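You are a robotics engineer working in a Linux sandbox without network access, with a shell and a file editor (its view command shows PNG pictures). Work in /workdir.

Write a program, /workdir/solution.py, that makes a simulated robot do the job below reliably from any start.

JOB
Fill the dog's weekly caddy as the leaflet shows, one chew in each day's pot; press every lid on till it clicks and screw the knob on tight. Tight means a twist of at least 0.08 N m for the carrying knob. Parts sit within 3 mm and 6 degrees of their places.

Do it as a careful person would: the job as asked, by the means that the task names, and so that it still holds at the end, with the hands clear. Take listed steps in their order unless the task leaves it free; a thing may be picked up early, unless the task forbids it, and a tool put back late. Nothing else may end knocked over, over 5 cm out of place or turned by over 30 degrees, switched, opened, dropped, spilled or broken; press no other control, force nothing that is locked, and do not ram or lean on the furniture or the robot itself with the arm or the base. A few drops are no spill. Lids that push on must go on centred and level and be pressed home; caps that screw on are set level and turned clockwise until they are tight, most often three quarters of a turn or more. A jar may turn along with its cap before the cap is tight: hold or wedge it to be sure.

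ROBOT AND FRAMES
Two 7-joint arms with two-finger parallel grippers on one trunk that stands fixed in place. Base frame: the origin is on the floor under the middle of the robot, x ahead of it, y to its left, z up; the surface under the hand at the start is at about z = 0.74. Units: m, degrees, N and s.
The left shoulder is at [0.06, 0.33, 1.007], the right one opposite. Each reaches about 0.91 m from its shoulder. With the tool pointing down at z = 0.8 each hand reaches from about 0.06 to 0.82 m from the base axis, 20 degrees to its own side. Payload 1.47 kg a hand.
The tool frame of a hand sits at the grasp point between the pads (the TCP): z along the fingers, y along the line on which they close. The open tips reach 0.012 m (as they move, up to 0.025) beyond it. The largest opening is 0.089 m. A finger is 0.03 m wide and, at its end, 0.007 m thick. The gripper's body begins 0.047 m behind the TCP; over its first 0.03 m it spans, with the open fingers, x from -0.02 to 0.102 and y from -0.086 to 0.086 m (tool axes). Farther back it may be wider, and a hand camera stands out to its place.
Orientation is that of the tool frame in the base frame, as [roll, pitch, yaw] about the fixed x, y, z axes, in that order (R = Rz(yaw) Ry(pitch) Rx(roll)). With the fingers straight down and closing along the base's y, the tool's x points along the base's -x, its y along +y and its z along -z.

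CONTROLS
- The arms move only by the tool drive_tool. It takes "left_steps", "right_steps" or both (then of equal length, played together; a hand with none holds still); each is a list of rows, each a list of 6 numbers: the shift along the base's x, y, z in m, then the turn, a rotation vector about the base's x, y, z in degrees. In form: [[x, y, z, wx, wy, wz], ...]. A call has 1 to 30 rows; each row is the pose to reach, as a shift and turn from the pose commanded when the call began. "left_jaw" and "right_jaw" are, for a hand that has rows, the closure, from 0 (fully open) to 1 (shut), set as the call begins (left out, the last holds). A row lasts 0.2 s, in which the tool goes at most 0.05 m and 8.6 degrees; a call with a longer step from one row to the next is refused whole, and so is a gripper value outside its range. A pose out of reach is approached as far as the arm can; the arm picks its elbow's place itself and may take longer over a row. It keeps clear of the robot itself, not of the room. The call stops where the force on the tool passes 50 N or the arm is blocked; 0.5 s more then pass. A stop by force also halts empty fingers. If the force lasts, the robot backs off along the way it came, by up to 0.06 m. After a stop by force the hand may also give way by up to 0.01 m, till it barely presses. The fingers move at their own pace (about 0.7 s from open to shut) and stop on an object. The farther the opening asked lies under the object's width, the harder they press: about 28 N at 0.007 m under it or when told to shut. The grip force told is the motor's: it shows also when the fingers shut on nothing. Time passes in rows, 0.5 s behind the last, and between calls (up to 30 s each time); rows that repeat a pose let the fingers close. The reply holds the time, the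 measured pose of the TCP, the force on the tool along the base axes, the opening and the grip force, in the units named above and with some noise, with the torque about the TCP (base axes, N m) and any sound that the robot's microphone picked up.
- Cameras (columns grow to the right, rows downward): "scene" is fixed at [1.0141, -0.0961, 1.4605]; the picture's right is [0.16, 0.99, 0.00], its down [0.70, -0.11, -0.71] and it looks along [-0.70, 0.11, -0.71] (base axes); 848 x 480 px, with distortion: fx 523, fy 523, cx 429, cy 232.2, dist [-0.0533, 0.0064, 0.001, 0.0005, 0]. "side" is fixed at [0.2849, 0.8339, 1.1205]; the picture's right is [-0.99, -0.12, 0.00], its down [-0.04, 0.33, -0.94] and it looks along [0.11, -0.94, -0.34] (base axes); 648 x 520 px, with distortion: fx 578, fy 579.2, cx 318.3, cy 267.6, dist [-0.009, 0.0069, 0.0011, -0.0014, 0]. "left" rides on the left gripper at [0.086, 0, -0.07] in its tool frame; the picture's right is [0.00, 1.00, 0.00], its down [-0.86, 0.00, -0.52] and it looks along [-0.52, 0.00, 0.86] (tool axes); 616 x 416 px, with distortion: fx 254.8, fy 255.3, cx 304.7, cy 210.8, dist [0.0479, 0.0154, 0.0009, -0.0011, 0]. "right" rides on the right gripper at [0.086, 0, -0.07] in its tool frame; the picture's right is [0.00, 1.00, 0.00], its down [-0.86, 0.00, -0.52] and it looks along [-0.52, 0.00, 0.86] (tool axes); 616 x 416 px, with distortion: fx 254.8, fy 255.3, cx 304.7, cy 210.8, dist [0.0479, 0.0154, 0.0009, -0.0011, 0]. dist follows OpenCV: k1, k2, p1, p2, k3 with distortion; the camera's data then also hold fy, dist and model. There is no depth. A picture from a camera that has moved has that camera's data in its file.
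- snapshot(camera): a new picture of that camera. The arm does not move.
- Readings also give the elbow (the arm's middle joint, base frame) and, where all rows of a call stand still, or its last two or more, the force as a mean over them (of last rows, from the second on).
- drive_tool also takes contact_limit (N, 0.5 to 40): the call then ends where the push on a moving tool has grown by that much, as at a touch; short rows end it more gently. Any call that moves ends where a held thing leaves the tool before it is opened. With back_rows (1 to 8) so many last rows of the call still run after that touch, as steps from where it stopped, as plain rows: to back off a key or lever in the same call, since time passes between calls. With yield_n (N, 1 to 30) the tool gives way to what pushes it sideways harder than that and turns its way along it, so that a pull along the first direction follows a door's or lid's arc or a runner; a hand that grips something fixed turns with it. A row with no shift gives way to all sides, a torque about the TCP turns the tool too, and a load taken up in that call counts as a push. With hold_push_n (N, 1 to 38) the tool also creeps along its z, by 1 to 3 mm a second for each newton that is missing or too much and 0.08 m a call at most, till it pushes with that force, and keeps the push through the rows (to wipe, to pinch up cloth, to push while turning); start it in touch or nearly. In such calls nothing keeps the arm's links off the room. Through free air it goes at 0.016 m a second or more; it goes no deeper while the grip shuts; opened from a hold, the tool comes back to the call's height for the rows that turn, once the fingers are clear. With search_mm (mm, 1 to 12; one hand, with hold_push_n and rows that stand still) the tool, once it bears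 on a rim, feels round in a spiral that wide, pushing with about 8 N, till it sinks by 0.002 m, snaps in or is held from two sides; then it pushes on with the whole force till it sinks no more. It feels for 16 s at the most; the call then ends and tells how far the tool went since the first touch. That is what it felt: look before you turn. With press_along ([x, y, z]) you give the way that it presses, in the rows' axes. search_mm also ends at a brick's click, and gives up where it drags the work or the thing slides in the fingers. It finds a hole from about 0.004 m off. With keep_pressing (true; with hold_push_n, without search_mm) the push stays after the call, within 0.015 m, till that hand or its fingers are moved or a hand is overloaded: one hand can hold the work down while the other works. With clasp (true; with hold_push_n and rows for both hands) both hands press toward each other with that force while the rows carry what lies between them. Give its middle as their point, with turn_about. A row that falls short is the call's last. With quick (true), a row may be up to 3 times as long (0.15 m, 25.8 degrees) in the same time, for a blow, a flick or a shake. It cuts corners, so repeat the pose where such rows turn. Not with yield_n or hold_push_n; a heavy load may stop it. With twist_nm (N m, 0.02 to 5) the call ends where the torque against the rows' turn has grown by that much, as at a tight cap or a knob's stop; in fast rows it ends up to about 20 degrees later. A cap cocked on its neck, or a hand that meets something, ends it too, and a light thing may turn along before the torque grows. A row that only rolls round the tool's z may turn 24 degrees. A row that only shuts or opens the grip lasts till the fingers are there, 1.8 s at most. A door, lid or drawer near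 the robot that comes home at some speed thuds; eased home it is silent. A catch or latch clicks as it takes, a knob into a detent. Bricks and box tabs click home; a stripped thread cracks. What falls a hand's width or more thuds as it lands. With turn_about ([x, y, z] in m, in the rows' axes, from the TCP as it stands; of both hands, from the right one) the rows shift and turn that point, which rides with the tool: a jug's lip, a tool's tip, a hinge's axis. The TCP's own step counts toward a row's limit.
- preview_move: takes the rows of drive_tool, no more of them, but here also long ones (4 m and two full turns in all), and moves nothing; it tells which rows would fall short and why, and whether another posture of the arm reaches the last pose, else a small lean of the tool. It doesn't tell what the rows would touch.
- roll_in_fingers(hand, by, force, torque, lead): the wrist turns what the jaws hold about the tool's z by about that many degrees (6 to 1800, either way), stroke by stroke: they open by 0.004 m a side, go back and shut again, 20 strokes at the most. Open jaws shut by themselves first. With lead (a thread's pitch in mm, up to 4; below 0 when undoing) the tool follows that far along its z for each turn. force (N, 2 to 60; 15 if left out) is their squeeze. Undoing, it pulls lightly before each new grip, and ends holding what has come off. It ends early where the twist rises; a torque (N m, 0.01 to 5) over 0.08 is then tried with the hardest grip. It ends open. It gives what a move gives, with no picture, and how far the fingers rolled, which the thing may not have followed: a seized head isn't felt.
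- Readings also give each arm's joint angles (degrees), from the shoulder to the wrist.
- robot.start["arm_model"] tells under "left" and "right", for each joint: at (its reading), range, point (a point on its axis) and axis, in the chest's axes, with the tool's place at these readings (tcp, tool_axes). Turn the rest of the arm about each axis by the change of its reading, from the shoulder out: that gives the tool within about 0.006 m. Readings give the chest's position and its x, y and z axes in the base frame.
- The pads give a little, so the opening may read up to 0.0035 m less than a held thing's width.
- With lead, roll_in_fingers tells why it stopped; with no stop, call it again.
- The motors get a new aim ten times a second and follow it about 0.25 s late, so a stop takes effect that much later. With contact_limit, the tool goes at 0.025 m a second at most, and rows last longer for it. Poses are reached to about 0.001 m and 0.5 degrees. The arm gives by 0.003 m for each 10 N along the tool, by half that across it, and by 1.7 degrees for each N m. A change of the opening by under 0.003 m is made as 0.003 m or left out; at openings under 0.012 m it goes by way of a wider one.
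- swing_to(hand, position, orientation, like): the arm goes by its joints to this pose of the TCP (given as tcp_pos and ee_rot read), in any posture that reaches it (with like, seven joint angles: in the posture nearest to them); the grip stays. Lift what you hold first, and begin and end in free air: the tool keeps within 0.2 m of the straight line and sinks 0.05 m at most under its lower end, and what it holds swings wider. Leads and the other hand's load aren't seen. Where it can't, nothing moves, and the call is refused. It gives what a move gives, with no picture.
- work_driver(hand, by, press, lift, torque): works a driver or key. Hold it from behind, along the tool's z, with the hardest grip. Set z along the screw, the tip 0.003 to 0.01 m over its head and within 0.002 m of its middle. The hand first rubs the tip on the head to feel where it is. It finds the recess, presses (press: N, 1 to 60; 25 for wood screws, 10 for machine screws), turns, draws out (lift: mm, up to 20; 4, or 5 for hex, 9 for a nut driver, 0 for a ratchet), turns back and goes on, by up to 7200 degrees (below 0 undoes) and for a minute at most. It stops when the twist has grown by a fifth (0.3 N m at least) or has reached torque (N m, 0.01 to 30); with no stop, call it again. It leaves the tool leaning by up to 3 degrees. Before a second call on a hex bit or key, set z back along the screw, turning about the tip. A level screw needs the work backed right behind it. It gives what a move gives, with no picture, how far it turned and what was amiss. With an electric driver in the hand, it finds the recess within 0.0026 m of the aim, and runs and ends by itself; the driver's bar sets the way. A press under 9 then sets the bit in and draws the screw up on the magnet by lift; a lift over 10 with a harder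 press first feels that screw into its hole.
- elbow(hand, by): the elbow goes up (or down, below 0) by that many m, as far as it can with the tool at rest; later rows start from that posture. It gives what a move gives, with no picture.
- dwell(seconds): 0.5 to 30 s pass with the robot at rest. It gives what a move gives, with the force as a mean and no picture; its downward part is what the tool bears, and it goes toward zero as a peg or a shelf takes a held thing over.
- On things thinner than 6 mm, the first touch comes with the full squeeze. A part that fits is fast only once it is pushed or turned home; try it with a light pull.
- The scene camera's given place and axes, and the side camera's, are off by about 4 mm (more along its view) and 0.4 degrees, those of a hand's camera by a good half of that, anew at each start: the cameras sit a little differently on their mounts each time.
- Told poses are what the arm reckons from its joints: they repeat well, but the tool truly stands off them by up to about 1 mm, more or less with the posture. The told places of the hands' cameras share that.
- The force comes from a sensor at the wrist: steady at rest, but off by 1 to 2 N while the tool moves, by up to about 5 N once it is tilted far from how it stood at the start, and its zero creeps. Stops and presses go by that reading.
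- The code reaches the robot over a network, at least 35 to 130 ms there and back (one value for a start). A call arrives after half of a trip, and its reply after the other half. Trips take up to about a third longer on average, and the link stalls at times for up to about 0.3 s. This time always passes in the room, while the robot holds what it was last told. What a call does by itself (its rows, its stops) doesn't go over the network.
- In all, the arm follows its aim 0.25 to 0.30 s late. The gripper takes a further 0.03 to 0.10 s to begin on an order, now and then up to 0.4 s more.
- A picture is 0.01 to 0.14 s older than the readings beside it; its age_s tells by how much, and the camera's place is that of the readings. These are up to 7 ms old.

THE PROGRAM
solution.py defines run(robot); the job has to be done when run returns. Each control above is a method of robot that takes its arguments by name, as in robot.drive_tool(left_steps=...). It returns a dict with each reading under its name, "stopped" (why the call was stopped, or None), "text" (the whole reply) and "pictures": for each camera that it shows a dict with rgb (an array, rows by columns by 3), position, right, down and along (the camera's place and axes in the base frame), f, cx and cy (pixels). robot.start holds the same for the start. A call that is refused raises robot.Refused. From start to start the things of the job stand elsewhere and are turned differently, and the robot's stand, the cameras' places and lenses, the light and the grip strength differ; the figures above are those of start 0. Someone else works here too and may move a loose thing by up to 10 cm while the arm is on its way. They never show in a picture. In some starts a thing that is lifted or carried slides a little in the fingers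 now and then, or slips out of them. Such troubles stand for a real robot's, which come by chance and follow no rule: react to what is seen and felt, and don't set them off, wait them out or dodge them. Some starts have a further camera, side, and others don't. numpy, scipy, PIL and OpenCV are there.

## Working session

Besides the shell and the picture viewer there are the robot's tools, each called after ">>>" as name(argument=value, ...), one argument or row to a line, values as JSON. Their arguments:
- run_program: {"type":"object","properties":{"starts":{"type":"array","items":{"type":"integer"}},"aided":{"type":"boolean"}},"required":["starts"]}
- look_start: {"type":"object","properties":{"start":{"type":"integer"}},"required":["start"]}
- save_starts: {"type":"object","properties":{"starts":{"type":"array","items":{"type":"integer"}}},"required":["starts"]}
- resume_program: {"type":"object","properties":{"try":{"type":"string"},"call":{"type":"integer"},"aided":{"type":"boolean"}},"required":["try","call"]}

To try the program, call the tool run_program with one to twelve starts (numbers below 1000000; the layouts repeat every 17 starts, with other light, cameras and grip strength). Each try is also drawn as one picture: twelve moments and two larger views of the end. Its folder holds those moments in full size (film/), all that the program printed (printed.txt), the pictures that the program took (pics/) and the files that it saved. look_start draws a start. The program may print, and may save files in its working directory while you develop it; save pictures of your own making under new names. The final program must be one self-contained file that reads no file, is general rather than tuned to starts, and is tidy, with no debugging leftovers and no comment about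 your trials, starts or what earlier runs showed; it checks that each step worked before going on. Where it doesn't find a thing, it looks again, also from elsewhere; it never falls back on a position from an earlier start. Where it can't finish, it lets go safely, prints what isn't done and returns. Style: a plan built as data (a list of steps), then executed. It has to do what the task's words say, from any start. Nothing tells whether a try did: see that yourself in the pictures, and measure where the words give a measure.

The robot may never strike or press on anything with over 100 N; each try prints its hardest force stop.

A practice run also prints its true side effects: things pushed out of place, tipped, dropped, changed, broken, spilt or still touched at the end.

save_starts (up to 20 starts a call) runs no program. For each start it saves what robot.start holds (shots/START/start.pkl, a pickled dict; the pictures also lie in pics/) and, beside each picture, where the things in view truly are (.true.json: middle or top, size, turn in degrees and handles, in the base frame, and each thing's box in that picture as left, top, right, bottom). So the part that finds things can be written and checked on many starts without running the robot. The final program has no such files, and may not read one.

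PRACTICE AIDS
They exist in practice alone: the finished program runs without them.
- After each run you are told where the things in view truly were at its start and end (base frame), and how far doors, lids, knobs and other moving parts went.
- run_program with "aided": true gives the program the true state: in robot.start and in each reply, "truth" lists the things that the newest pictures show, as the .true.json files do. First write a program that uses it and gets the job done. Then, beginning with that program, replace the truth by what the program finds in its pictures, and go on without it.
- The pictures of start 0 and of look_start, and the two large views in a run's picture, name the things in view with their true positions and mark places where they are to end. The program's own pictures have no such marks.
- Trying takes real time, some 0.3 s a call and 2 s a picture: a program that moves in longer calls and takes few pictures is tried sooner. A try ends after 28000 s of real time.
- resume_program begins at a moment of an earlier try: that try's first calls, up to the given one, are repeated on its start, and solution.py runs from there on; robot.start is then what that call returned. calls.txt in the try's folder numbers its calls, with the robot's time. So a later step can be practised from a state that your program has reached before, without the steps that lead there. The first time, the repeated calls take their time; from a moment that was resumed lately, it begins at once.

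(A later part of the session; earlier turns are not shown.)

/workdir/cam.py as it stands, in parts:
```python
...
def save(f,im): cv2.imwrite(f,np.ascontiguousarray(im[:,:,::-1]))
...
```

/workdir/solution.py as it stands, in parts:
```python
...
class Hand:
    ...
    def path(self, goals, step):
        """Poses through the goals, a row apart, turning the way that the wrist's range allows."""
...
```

View /tmp/s215_0.png

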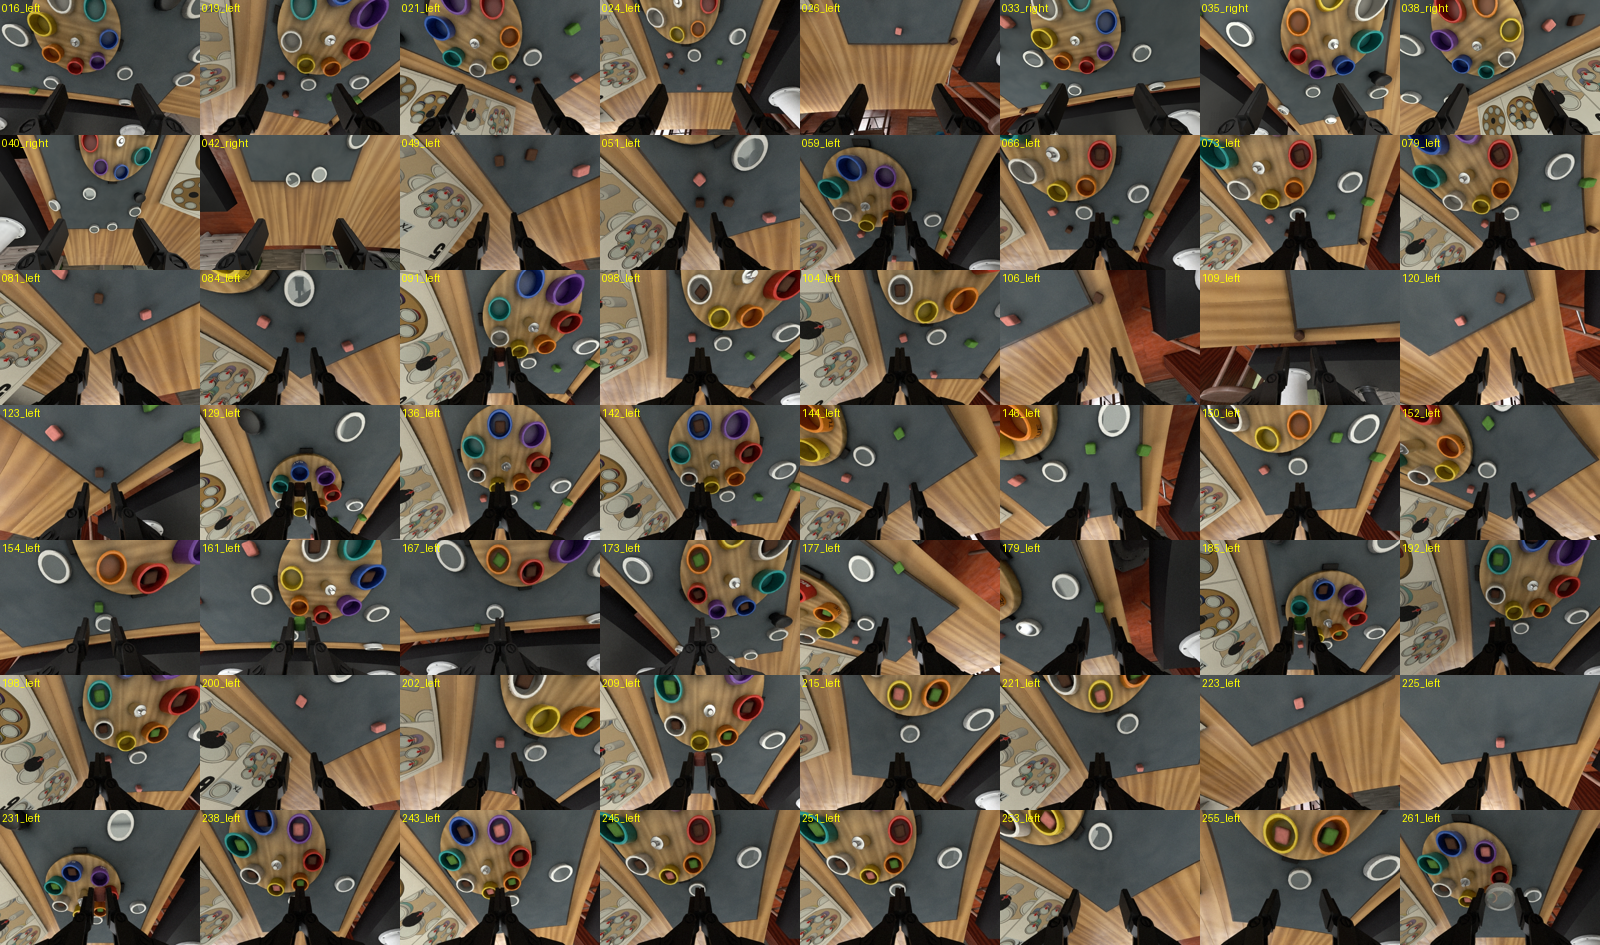

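View /tmp/s215_1.png

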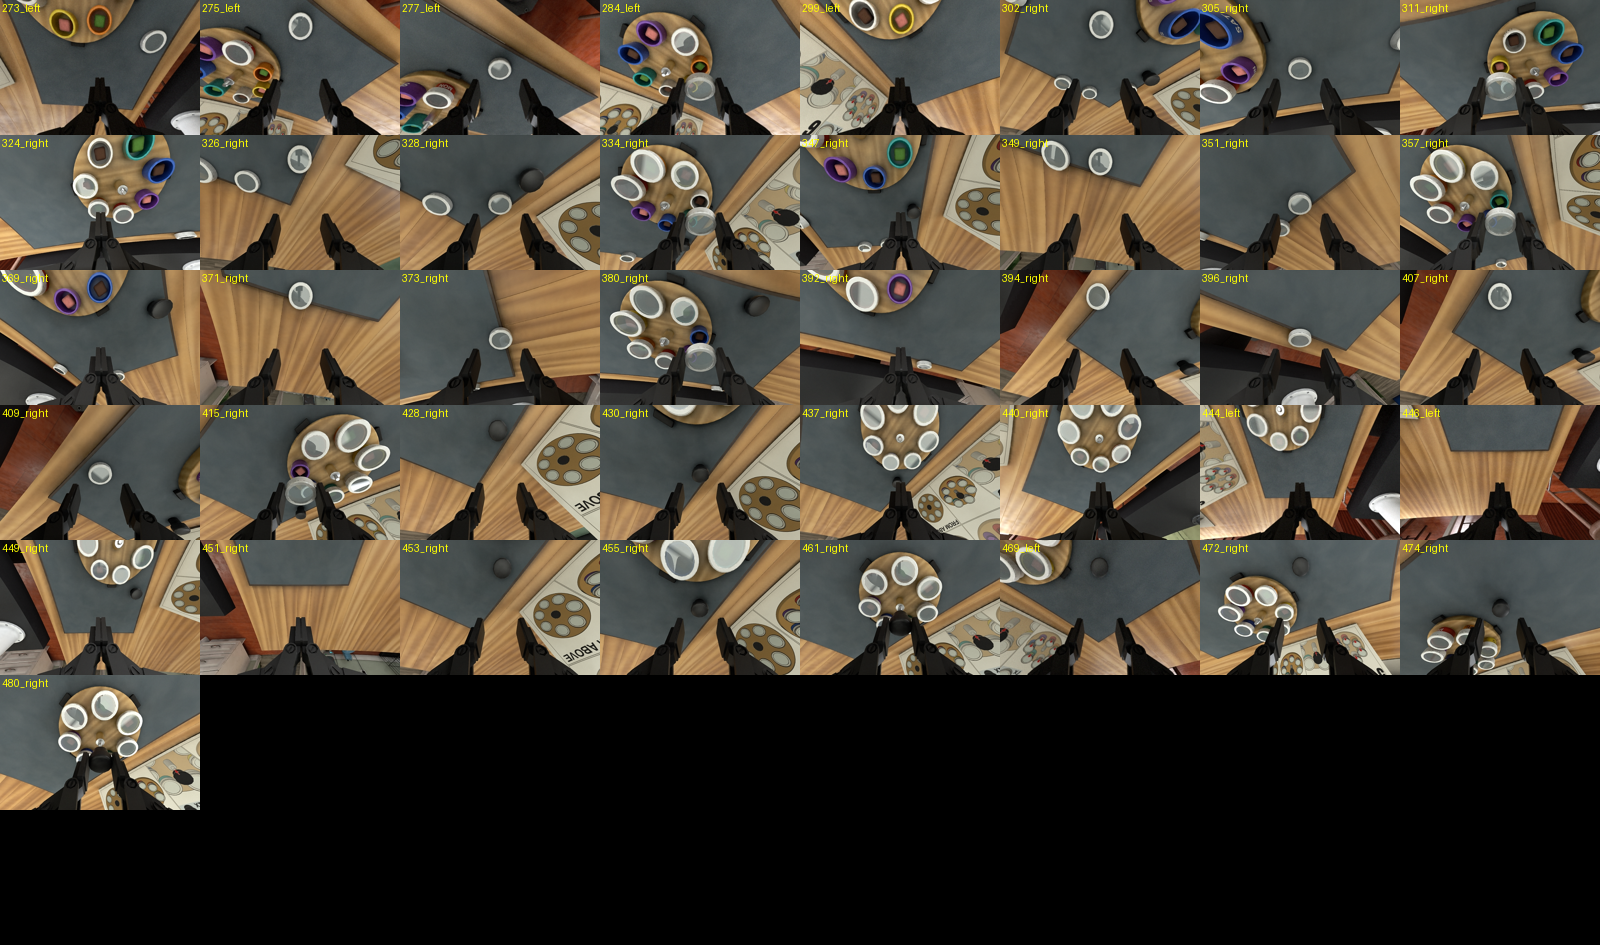

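```bash
cd /workdir && python3 - <<'EOF'
import glob, os
from PIL import Image, ImageDraw
names=['428_right','430_right','437_right','453_right','455_right','461_right','469_left','474_right','480_right']
W,H=500,338
sheet=Image.new('RGB',(3*W,3*H))
for i,n in enumerate(names):
    im=Image.open(f'runs/019_start215/pics/{n}.png').convert('RGB').resize((W,H))
    ImageDraw.Draw(im).text((2,2),n,fill=(255,255,0))
    sheet.paste(im,((i%3)*W,(i//3)*H))
sheet.save('/tmp/k215.png')
for s in (212,213,214,217,218,219,220,221,222,223):
    fs=[f for f in sorted(glob.glob(f'runs/019_start{s}/pics/*.png')) if not os.path.basename(f).startswith('000')][10:]
    W,H=190,128
    sheet=Image.new('RGB',(9*W,((len(fs)+8)//9)*H))
    for i,f in enumerate(fs):
        im=Image.open(f).convert('RGB').resize((W,H))
        ImageDraw.Draw(im).text((2,2),os.path.basename(f)[:-4],fill=(255,255,0))
        sheet.paste(im,((i%9)*W,(i//9)*H))
    sheet.save(f'/tmp/s{s}.png')
EOF
sed -n 1318,1396p solution.py
```

```text
    def pick(self, part, grip):
        hand = self.hand
        hand.go(*(grip.pick.shifted(-back * grip.pick.axis) for back in (HOVER - 0.01, 0.025)), step=0.02,
                opening=grip.opening)
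        hand.move(grip.pick, step=0.005, contact_limit=5)
        if not hand.pose.is_near(grip.pick, 0.0025, 3):
            hand.bad_poses.append(grip.pick)
            raise Setback(f"the fingers met something before they were round the {part.kind.name}")
        self.close_on(part)
        self.parts.remove(part)
        hand.go(grip.pick.shifted(-0.015 * grip.pick.axis), step=0.008, rest=0)

    def aim(self, place, seat):
        """The tool's pose, near `place`, that has the held part upright on the seat."""
        held = self.hand.held.pose
        rot = swing(place.rot @ held.axis, UP) @ place.rot
        return Pose(seat - rot @ held.pos, rot)

    def let_go(self, wider=JAW_PLAY, back=0.03):
        hand = self.hand
        hand.set_opening(hand.held.kind.width + wider)
        hand.held = None
        hand.back_off(back)

    def set_down(self, place, seat, taker=None):
        """Stands the held part on a free spot of the board."""
        hand, tool = self.hand, self.aim(place, seat.pose.pos)
        hand.travel(tool.shifted(0.02 * UP))
        hand.touch(tool, 0.005)
        self.parts.append(Part(hand.held.kind, Pose((hand.pose @ hand.held.pose).pos), taker=taker))
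        self.let_go()

    def set_aside(self):
        """Finds a free spot for the held part and stands it there."""
        hand = self.hand
        part = Part(hand.held.kind, hand.pose @ hand.held.pose)
        lean = np.degrees(np.arctan2(hand.held.pose.axis[0], -hand.held.pose.axis[2]))
        options = [(cost + 0.003 * abs(hand.winding(place) - hand.winding(hand.pose)), place, seat)
                   for seat in free_seats(hand, hand, part, self.parts, 12)
                   for cost, place, _ in holds(hand, part.kind, seat, Style(lean))]
        if not options:
            raise Setback(f"there is no room to put the {part.kind.name} down")
        self.set_down(*min(options, key=lambda option: option[0])[1:])

    def bring(self, step):
        """Fetches a part, by way of a free spot if need be; returns the tool's rough pose for seating it."""
        for _ in range(3):
            hand, part, taker = self.choose(step)
            self.use(hand)
            part, grip, direct = self.approach(part, step, taker)
            if part.kind is KNOB and flat_distance(part.pose.pos, hand.bench.caddy.pos) < 0.003:
                self.parts.remove(part)
                self.knob_started = True
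                raise Setback("the knob has fallen onto the stud")
            self.pick(part, grip)
            if direct:
                return grip.place
            self.set_down(grip.place, grip.seat, taker)
        raise Setback(f"no grip was found that brings the {step.kind.name} to its place")

    def line_up(self, place, step):
        """Measures the held part and the caddy in one picture; returns the tool's pose for seating the part."""
        hand = self.hand
        hand.travel(place.at_height(max(TABLE_Z + TRAVEL_H, place.pos[2] + 0.025)))
        if not hand.is_holding():
            raise Setback(f"the {step.kind.name} has slipped out")
        view, expected = hand.look(), hand.held.pose
        pose, share = locate_held(view, hand.pose, hand.held)
        if share > 0.3 and pose.is_near(expected, 0.004 if step.kind.is_chew else 0.003, 8):
            hand.held.pose = Pose((pose.pos + expected.pos) / 2, expected.rot)
        elif self.tries < 3:
            raise Setback(f"the {step.kind.name} has slid in the fingers")
        elif share > 0.3:
            hand.held.pose = pose
        for piece in step.kind.pieces:
            hide(view, (hand.pose @ pose).apply(1.1 * piece))
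        return self.aim(place, final_seat(self.track_caddy(view), step.kind, step.day).pose.pos)

    def seat(self, tool, within):
```

View /tmp/k215.png

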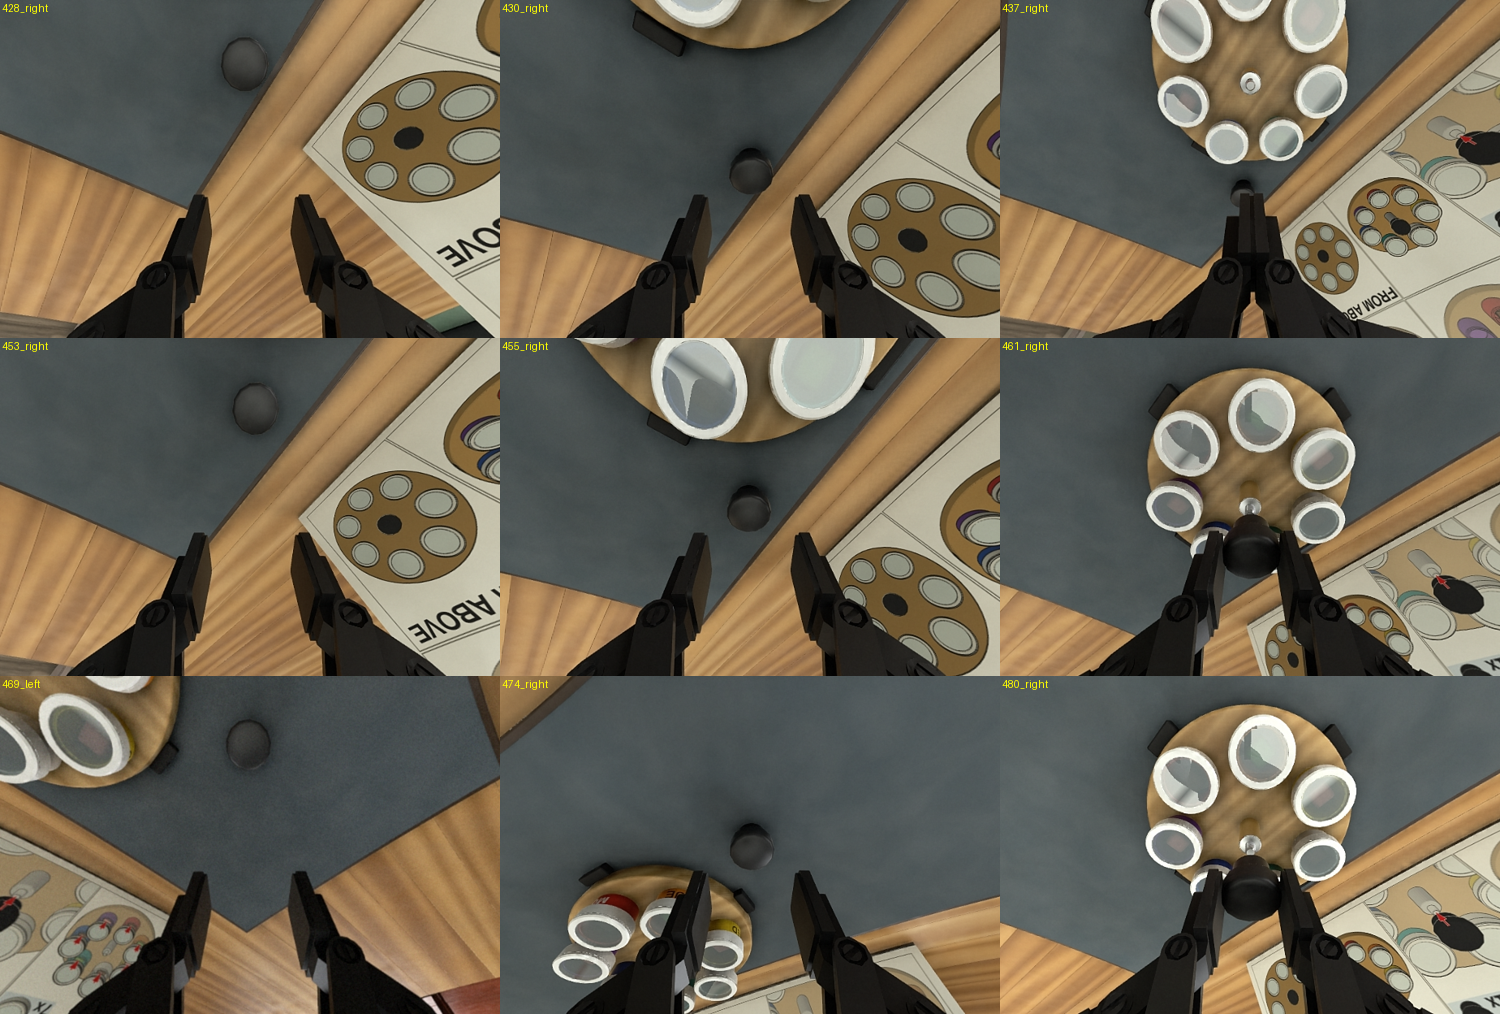

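View /tmp/s223.png

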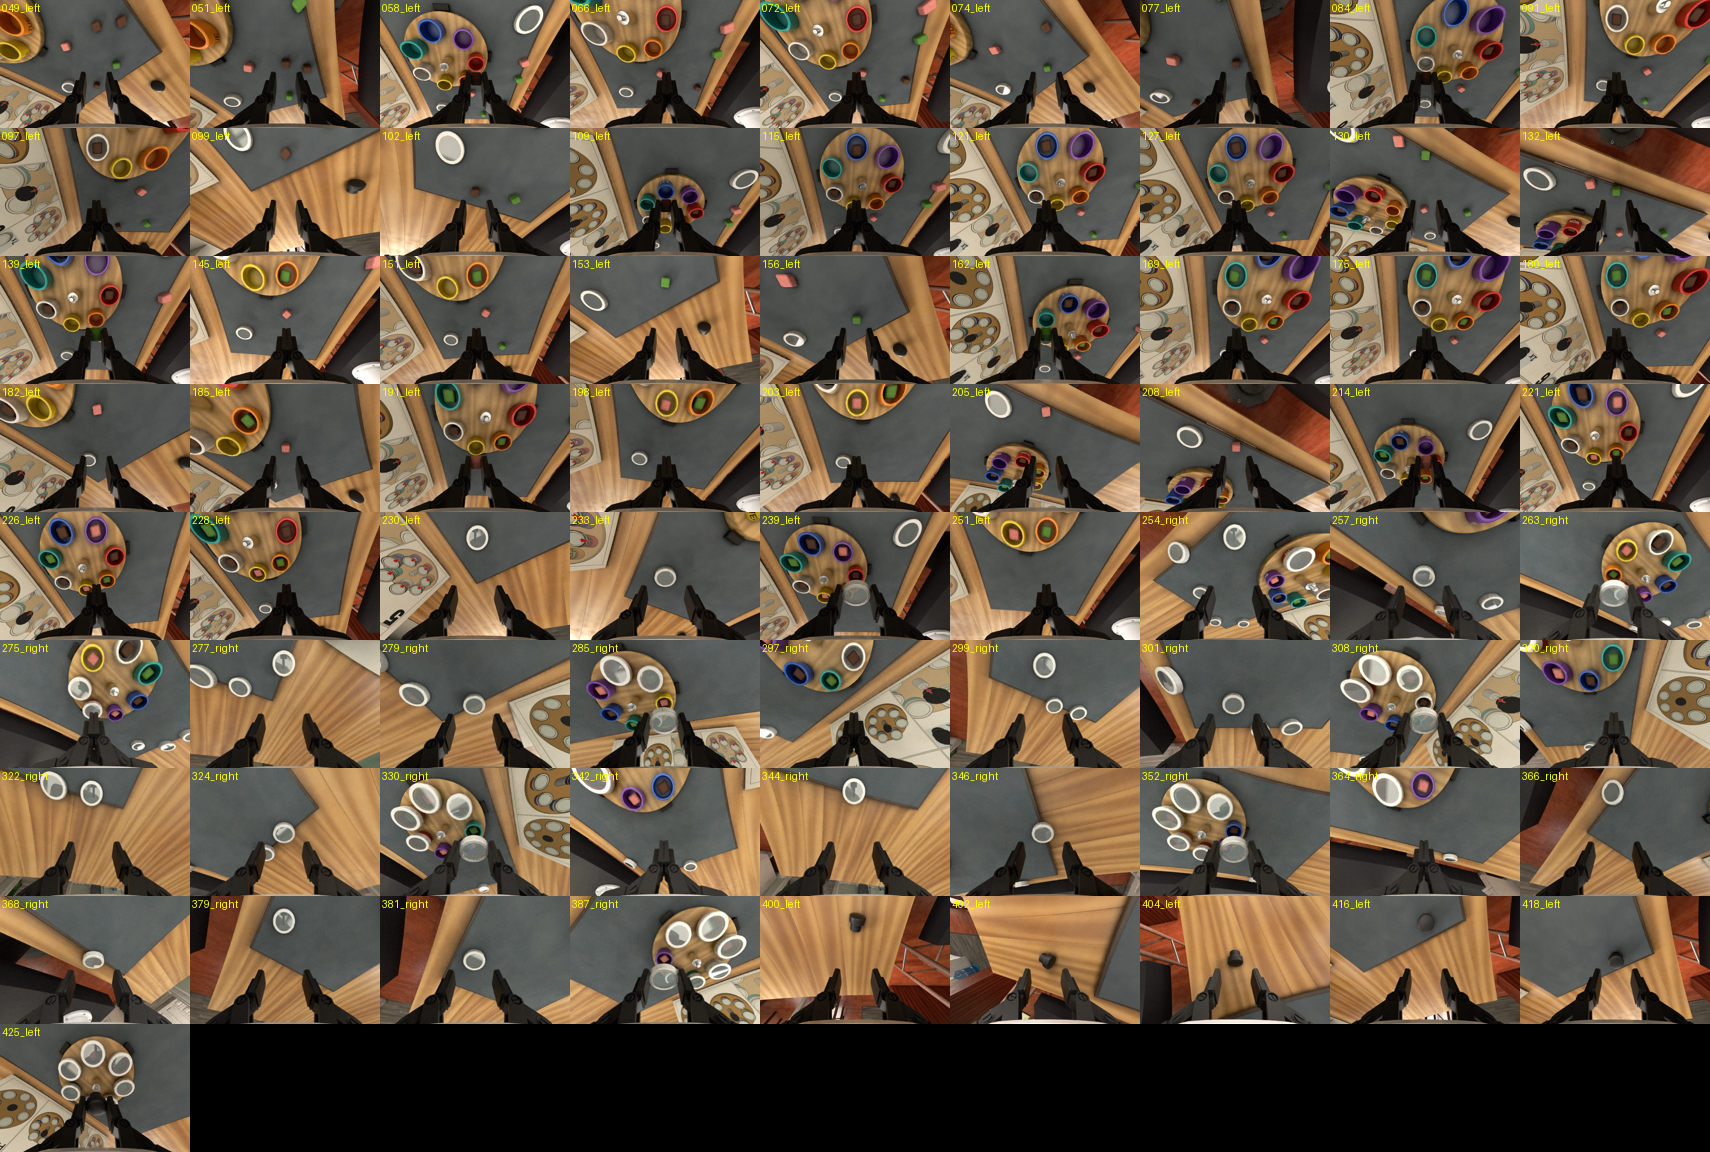

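View /tmp/s220.png

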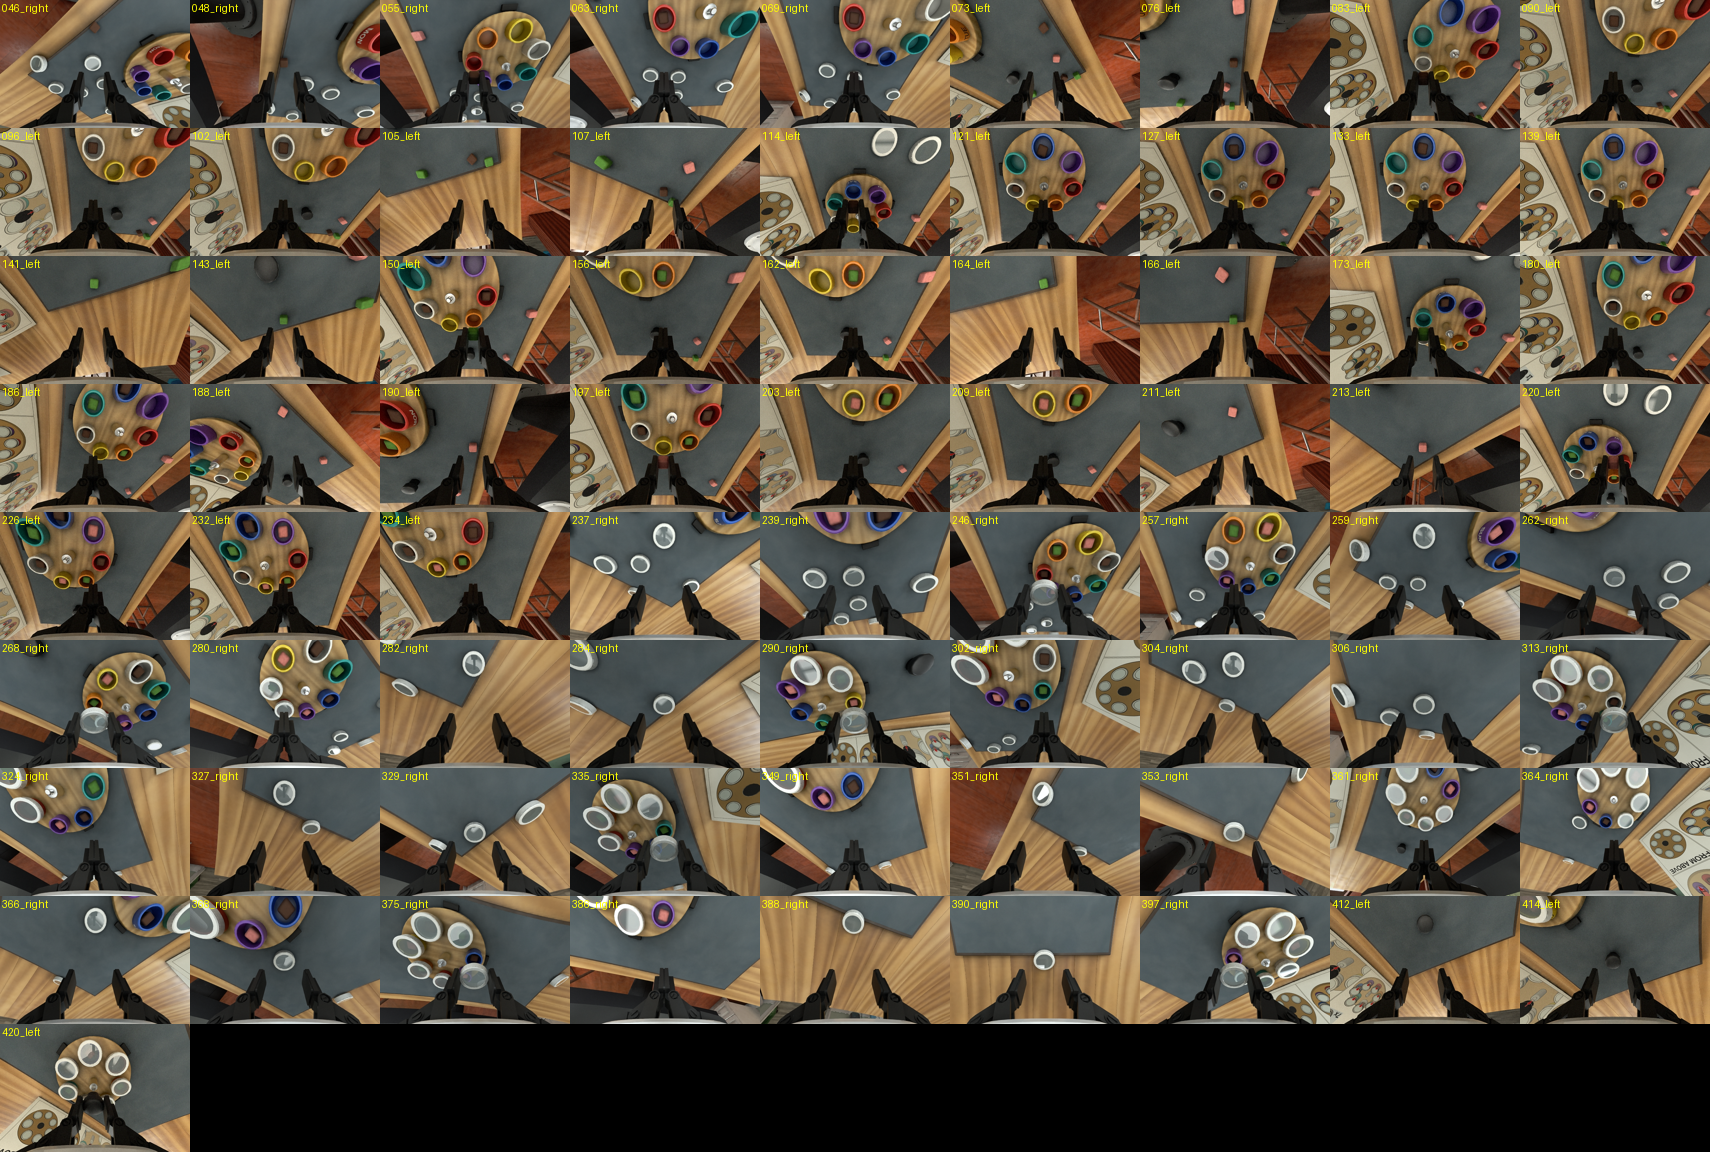

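View /tmp/s222.png

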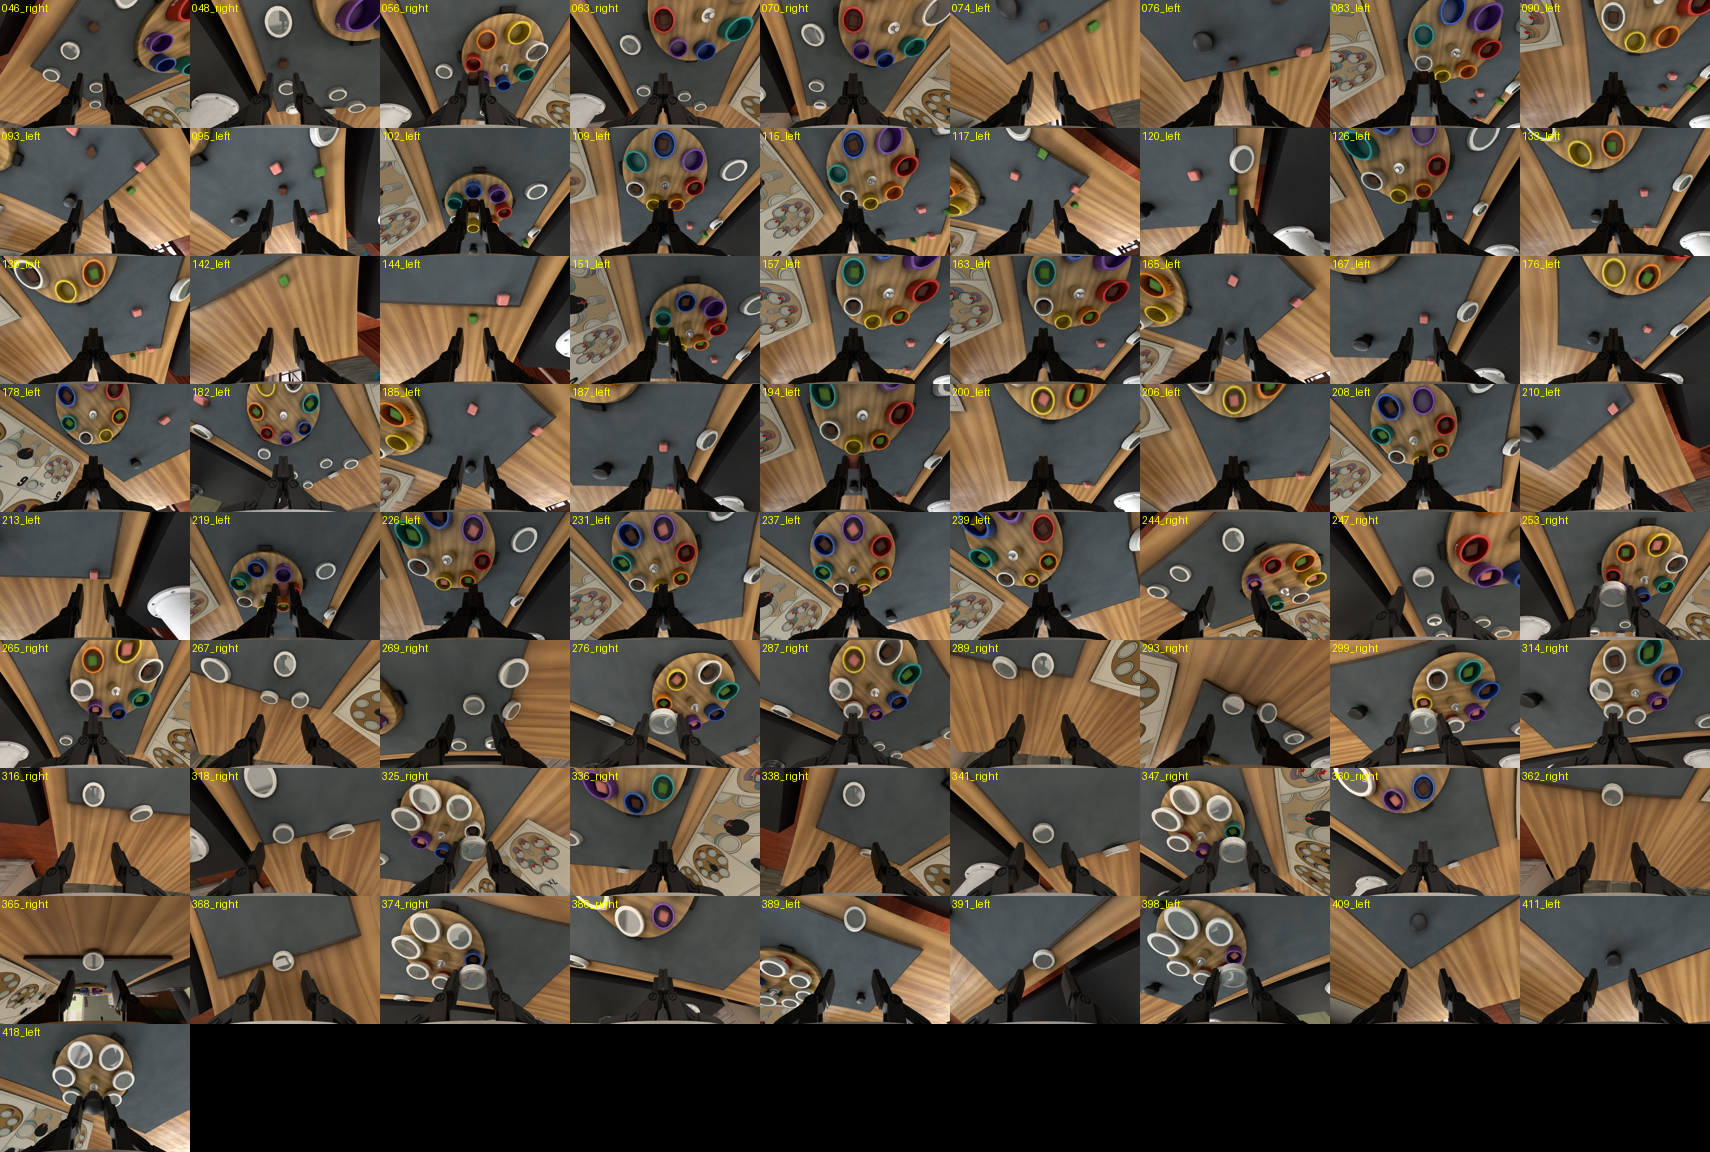

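View /tmp/s221.png

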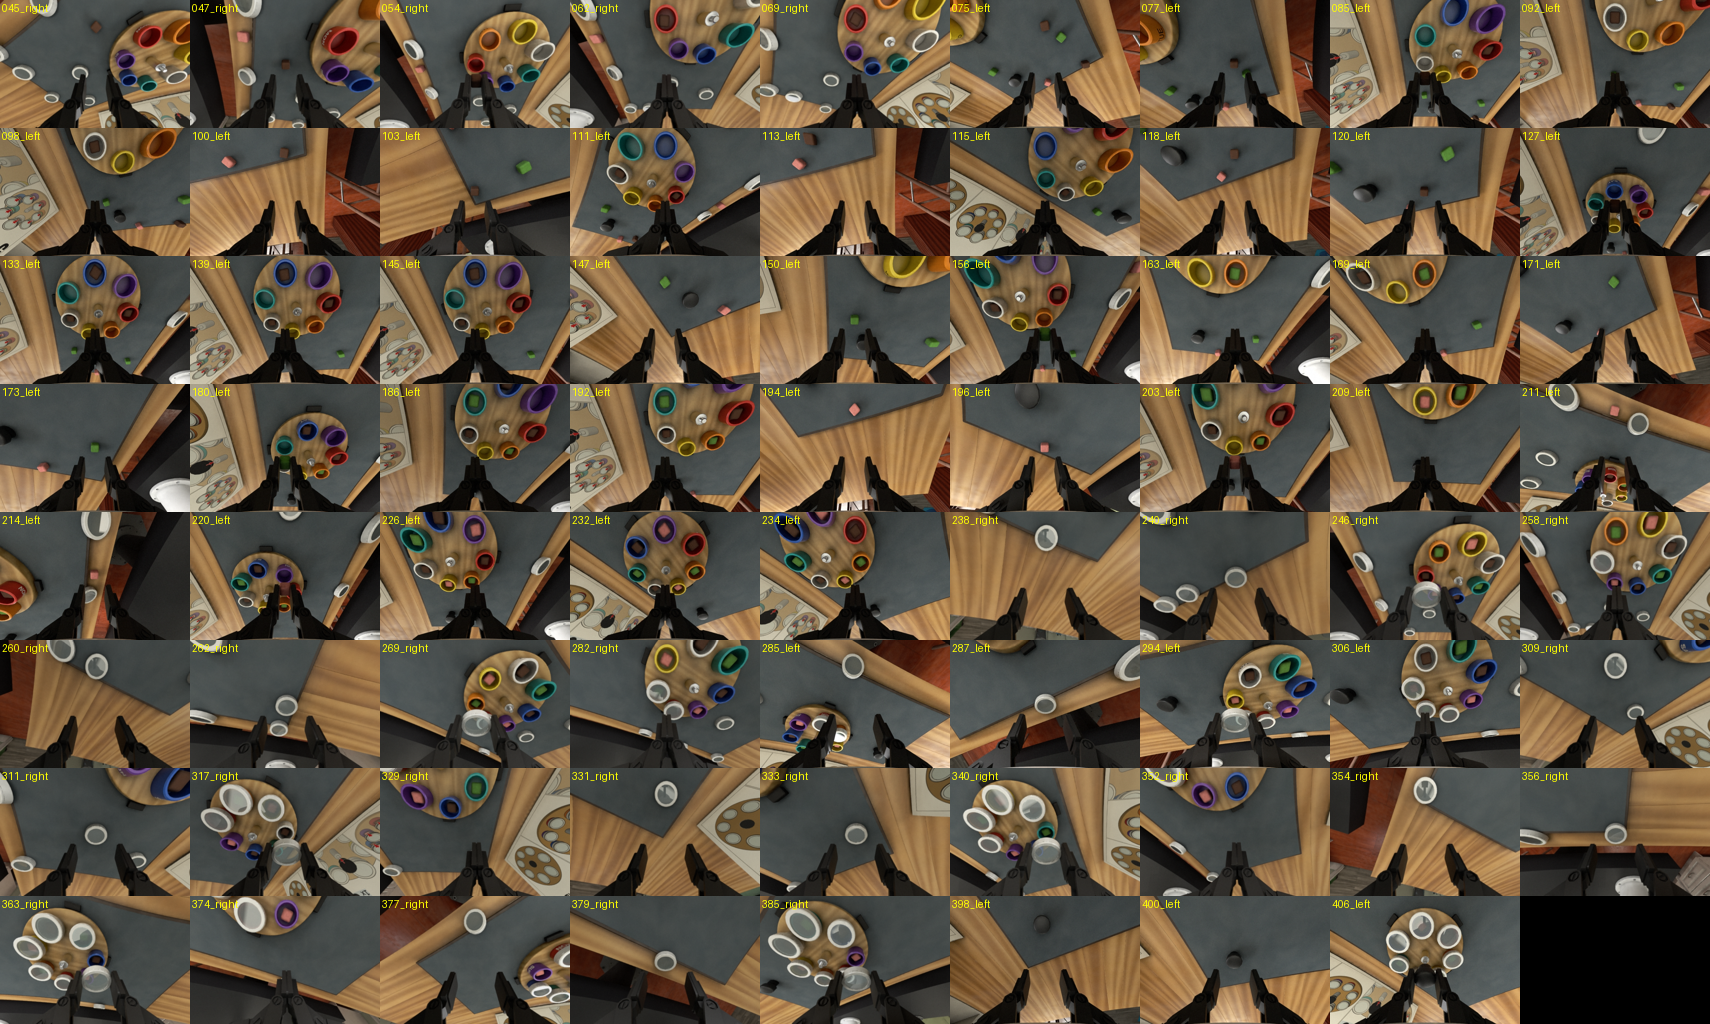

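View /tmp/s213.png

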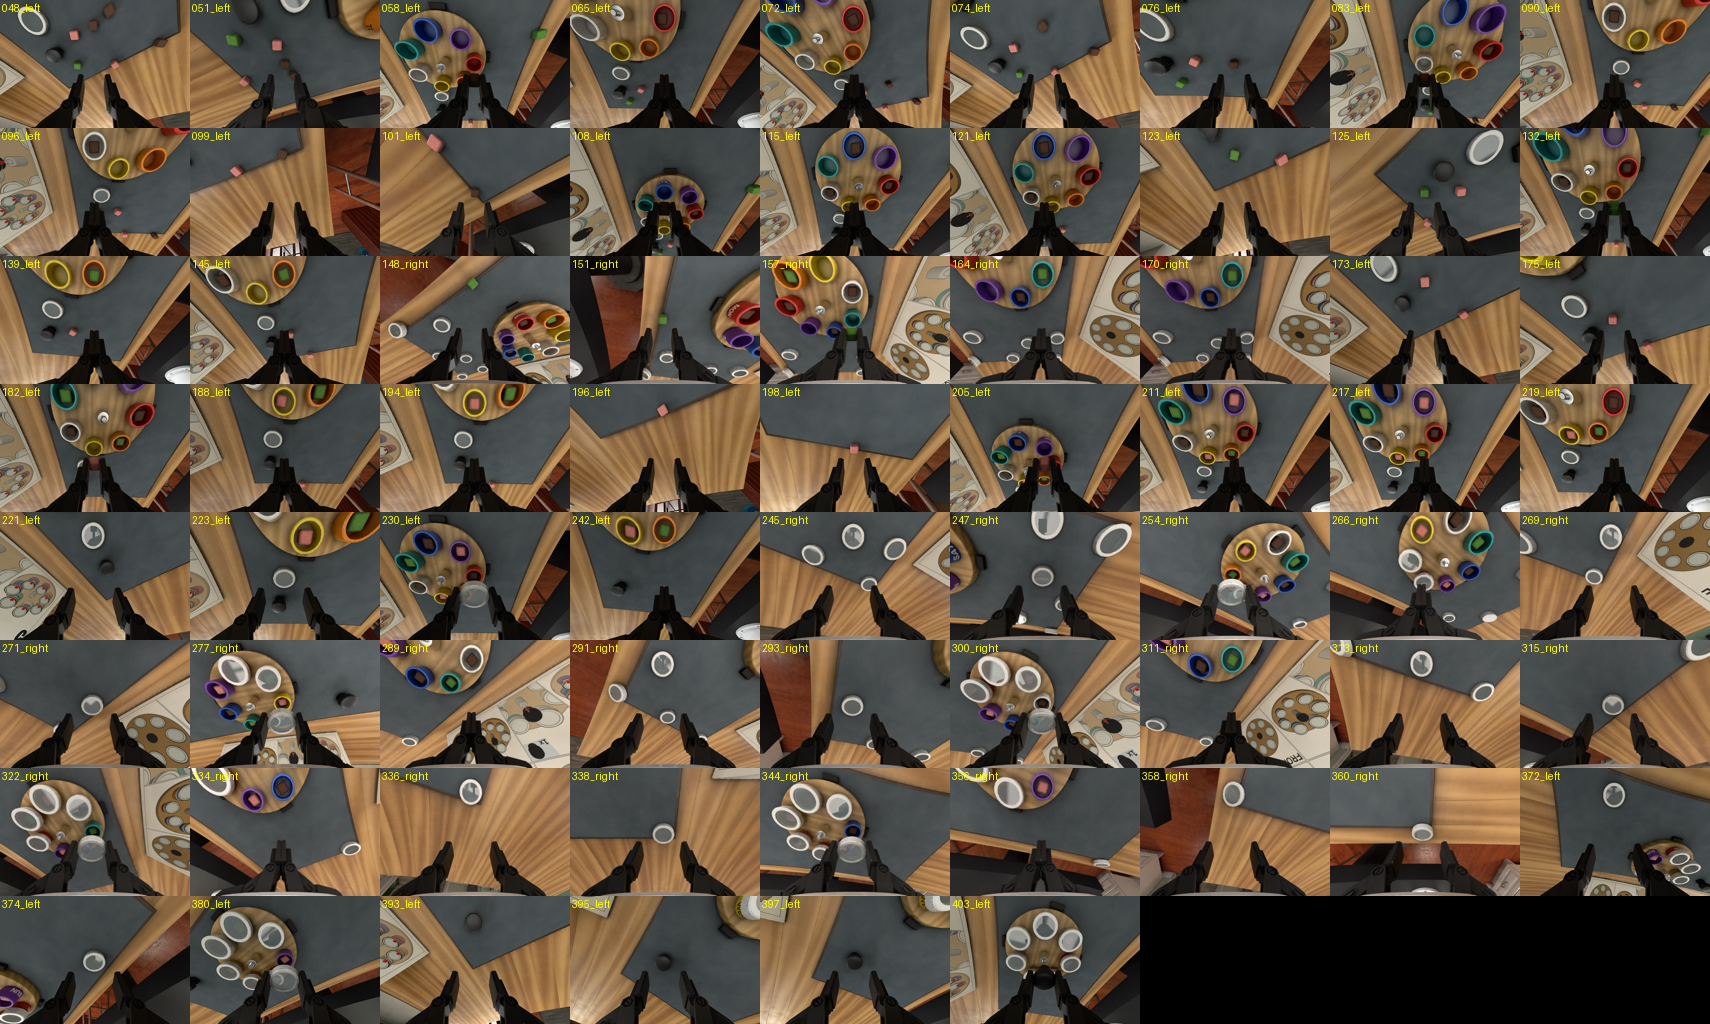

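View /tmp/s219.png

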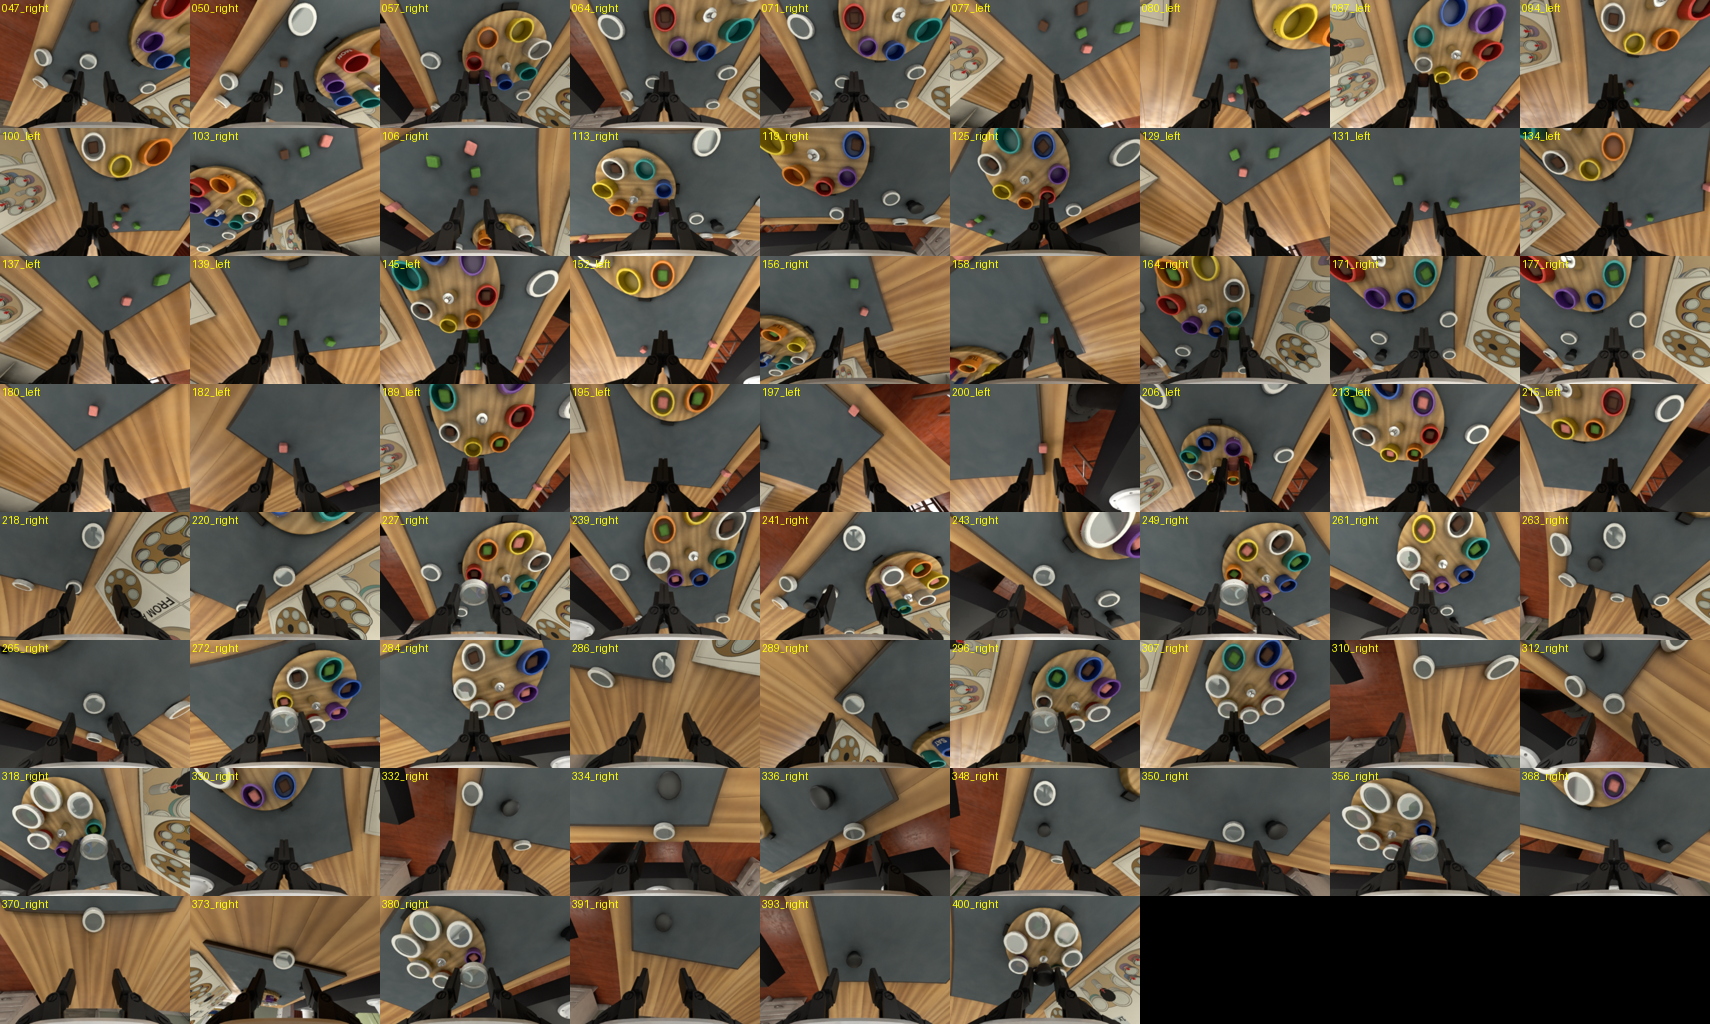

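```bash
cd /workdir && python3 - <<'EOF'
import glob, os
from PIL import Image, ImageDraw
for s in (216,):
    fs=[f for f in sorted(glob.glob(f'runs/019_start{s}/pics/*.png')) if not os.path.basename(f).startswith('000')][10:]
    W,H=190,128
    sheet=Image.new('RGB',(9*W,((len(fs)+8)//9)*H))
    for i,f in enumerate(fs):
        im=Image.open(f).convert('RGB').resize((W,H))
        ImageDraw.Draw(im).text((2,2),os.path.basename(f)[:-4],fill=(255,255,0))
        sheet.paste(im,((i%9)*W,(i//9)*H))
    sheet.save(f'/tmp/s{s}.png')
EOF
md5sum solution.py final_019.py runs/019_start212/solution.py
```

```text
7816593b0b2683cd603a9f6b955a0738  solution.py
7816593b0b2683cd603a9f6b955a0738  final_019.py
7816593b0b2683cd603a9f6b955a0738  runs/019_start212/solution.py
```

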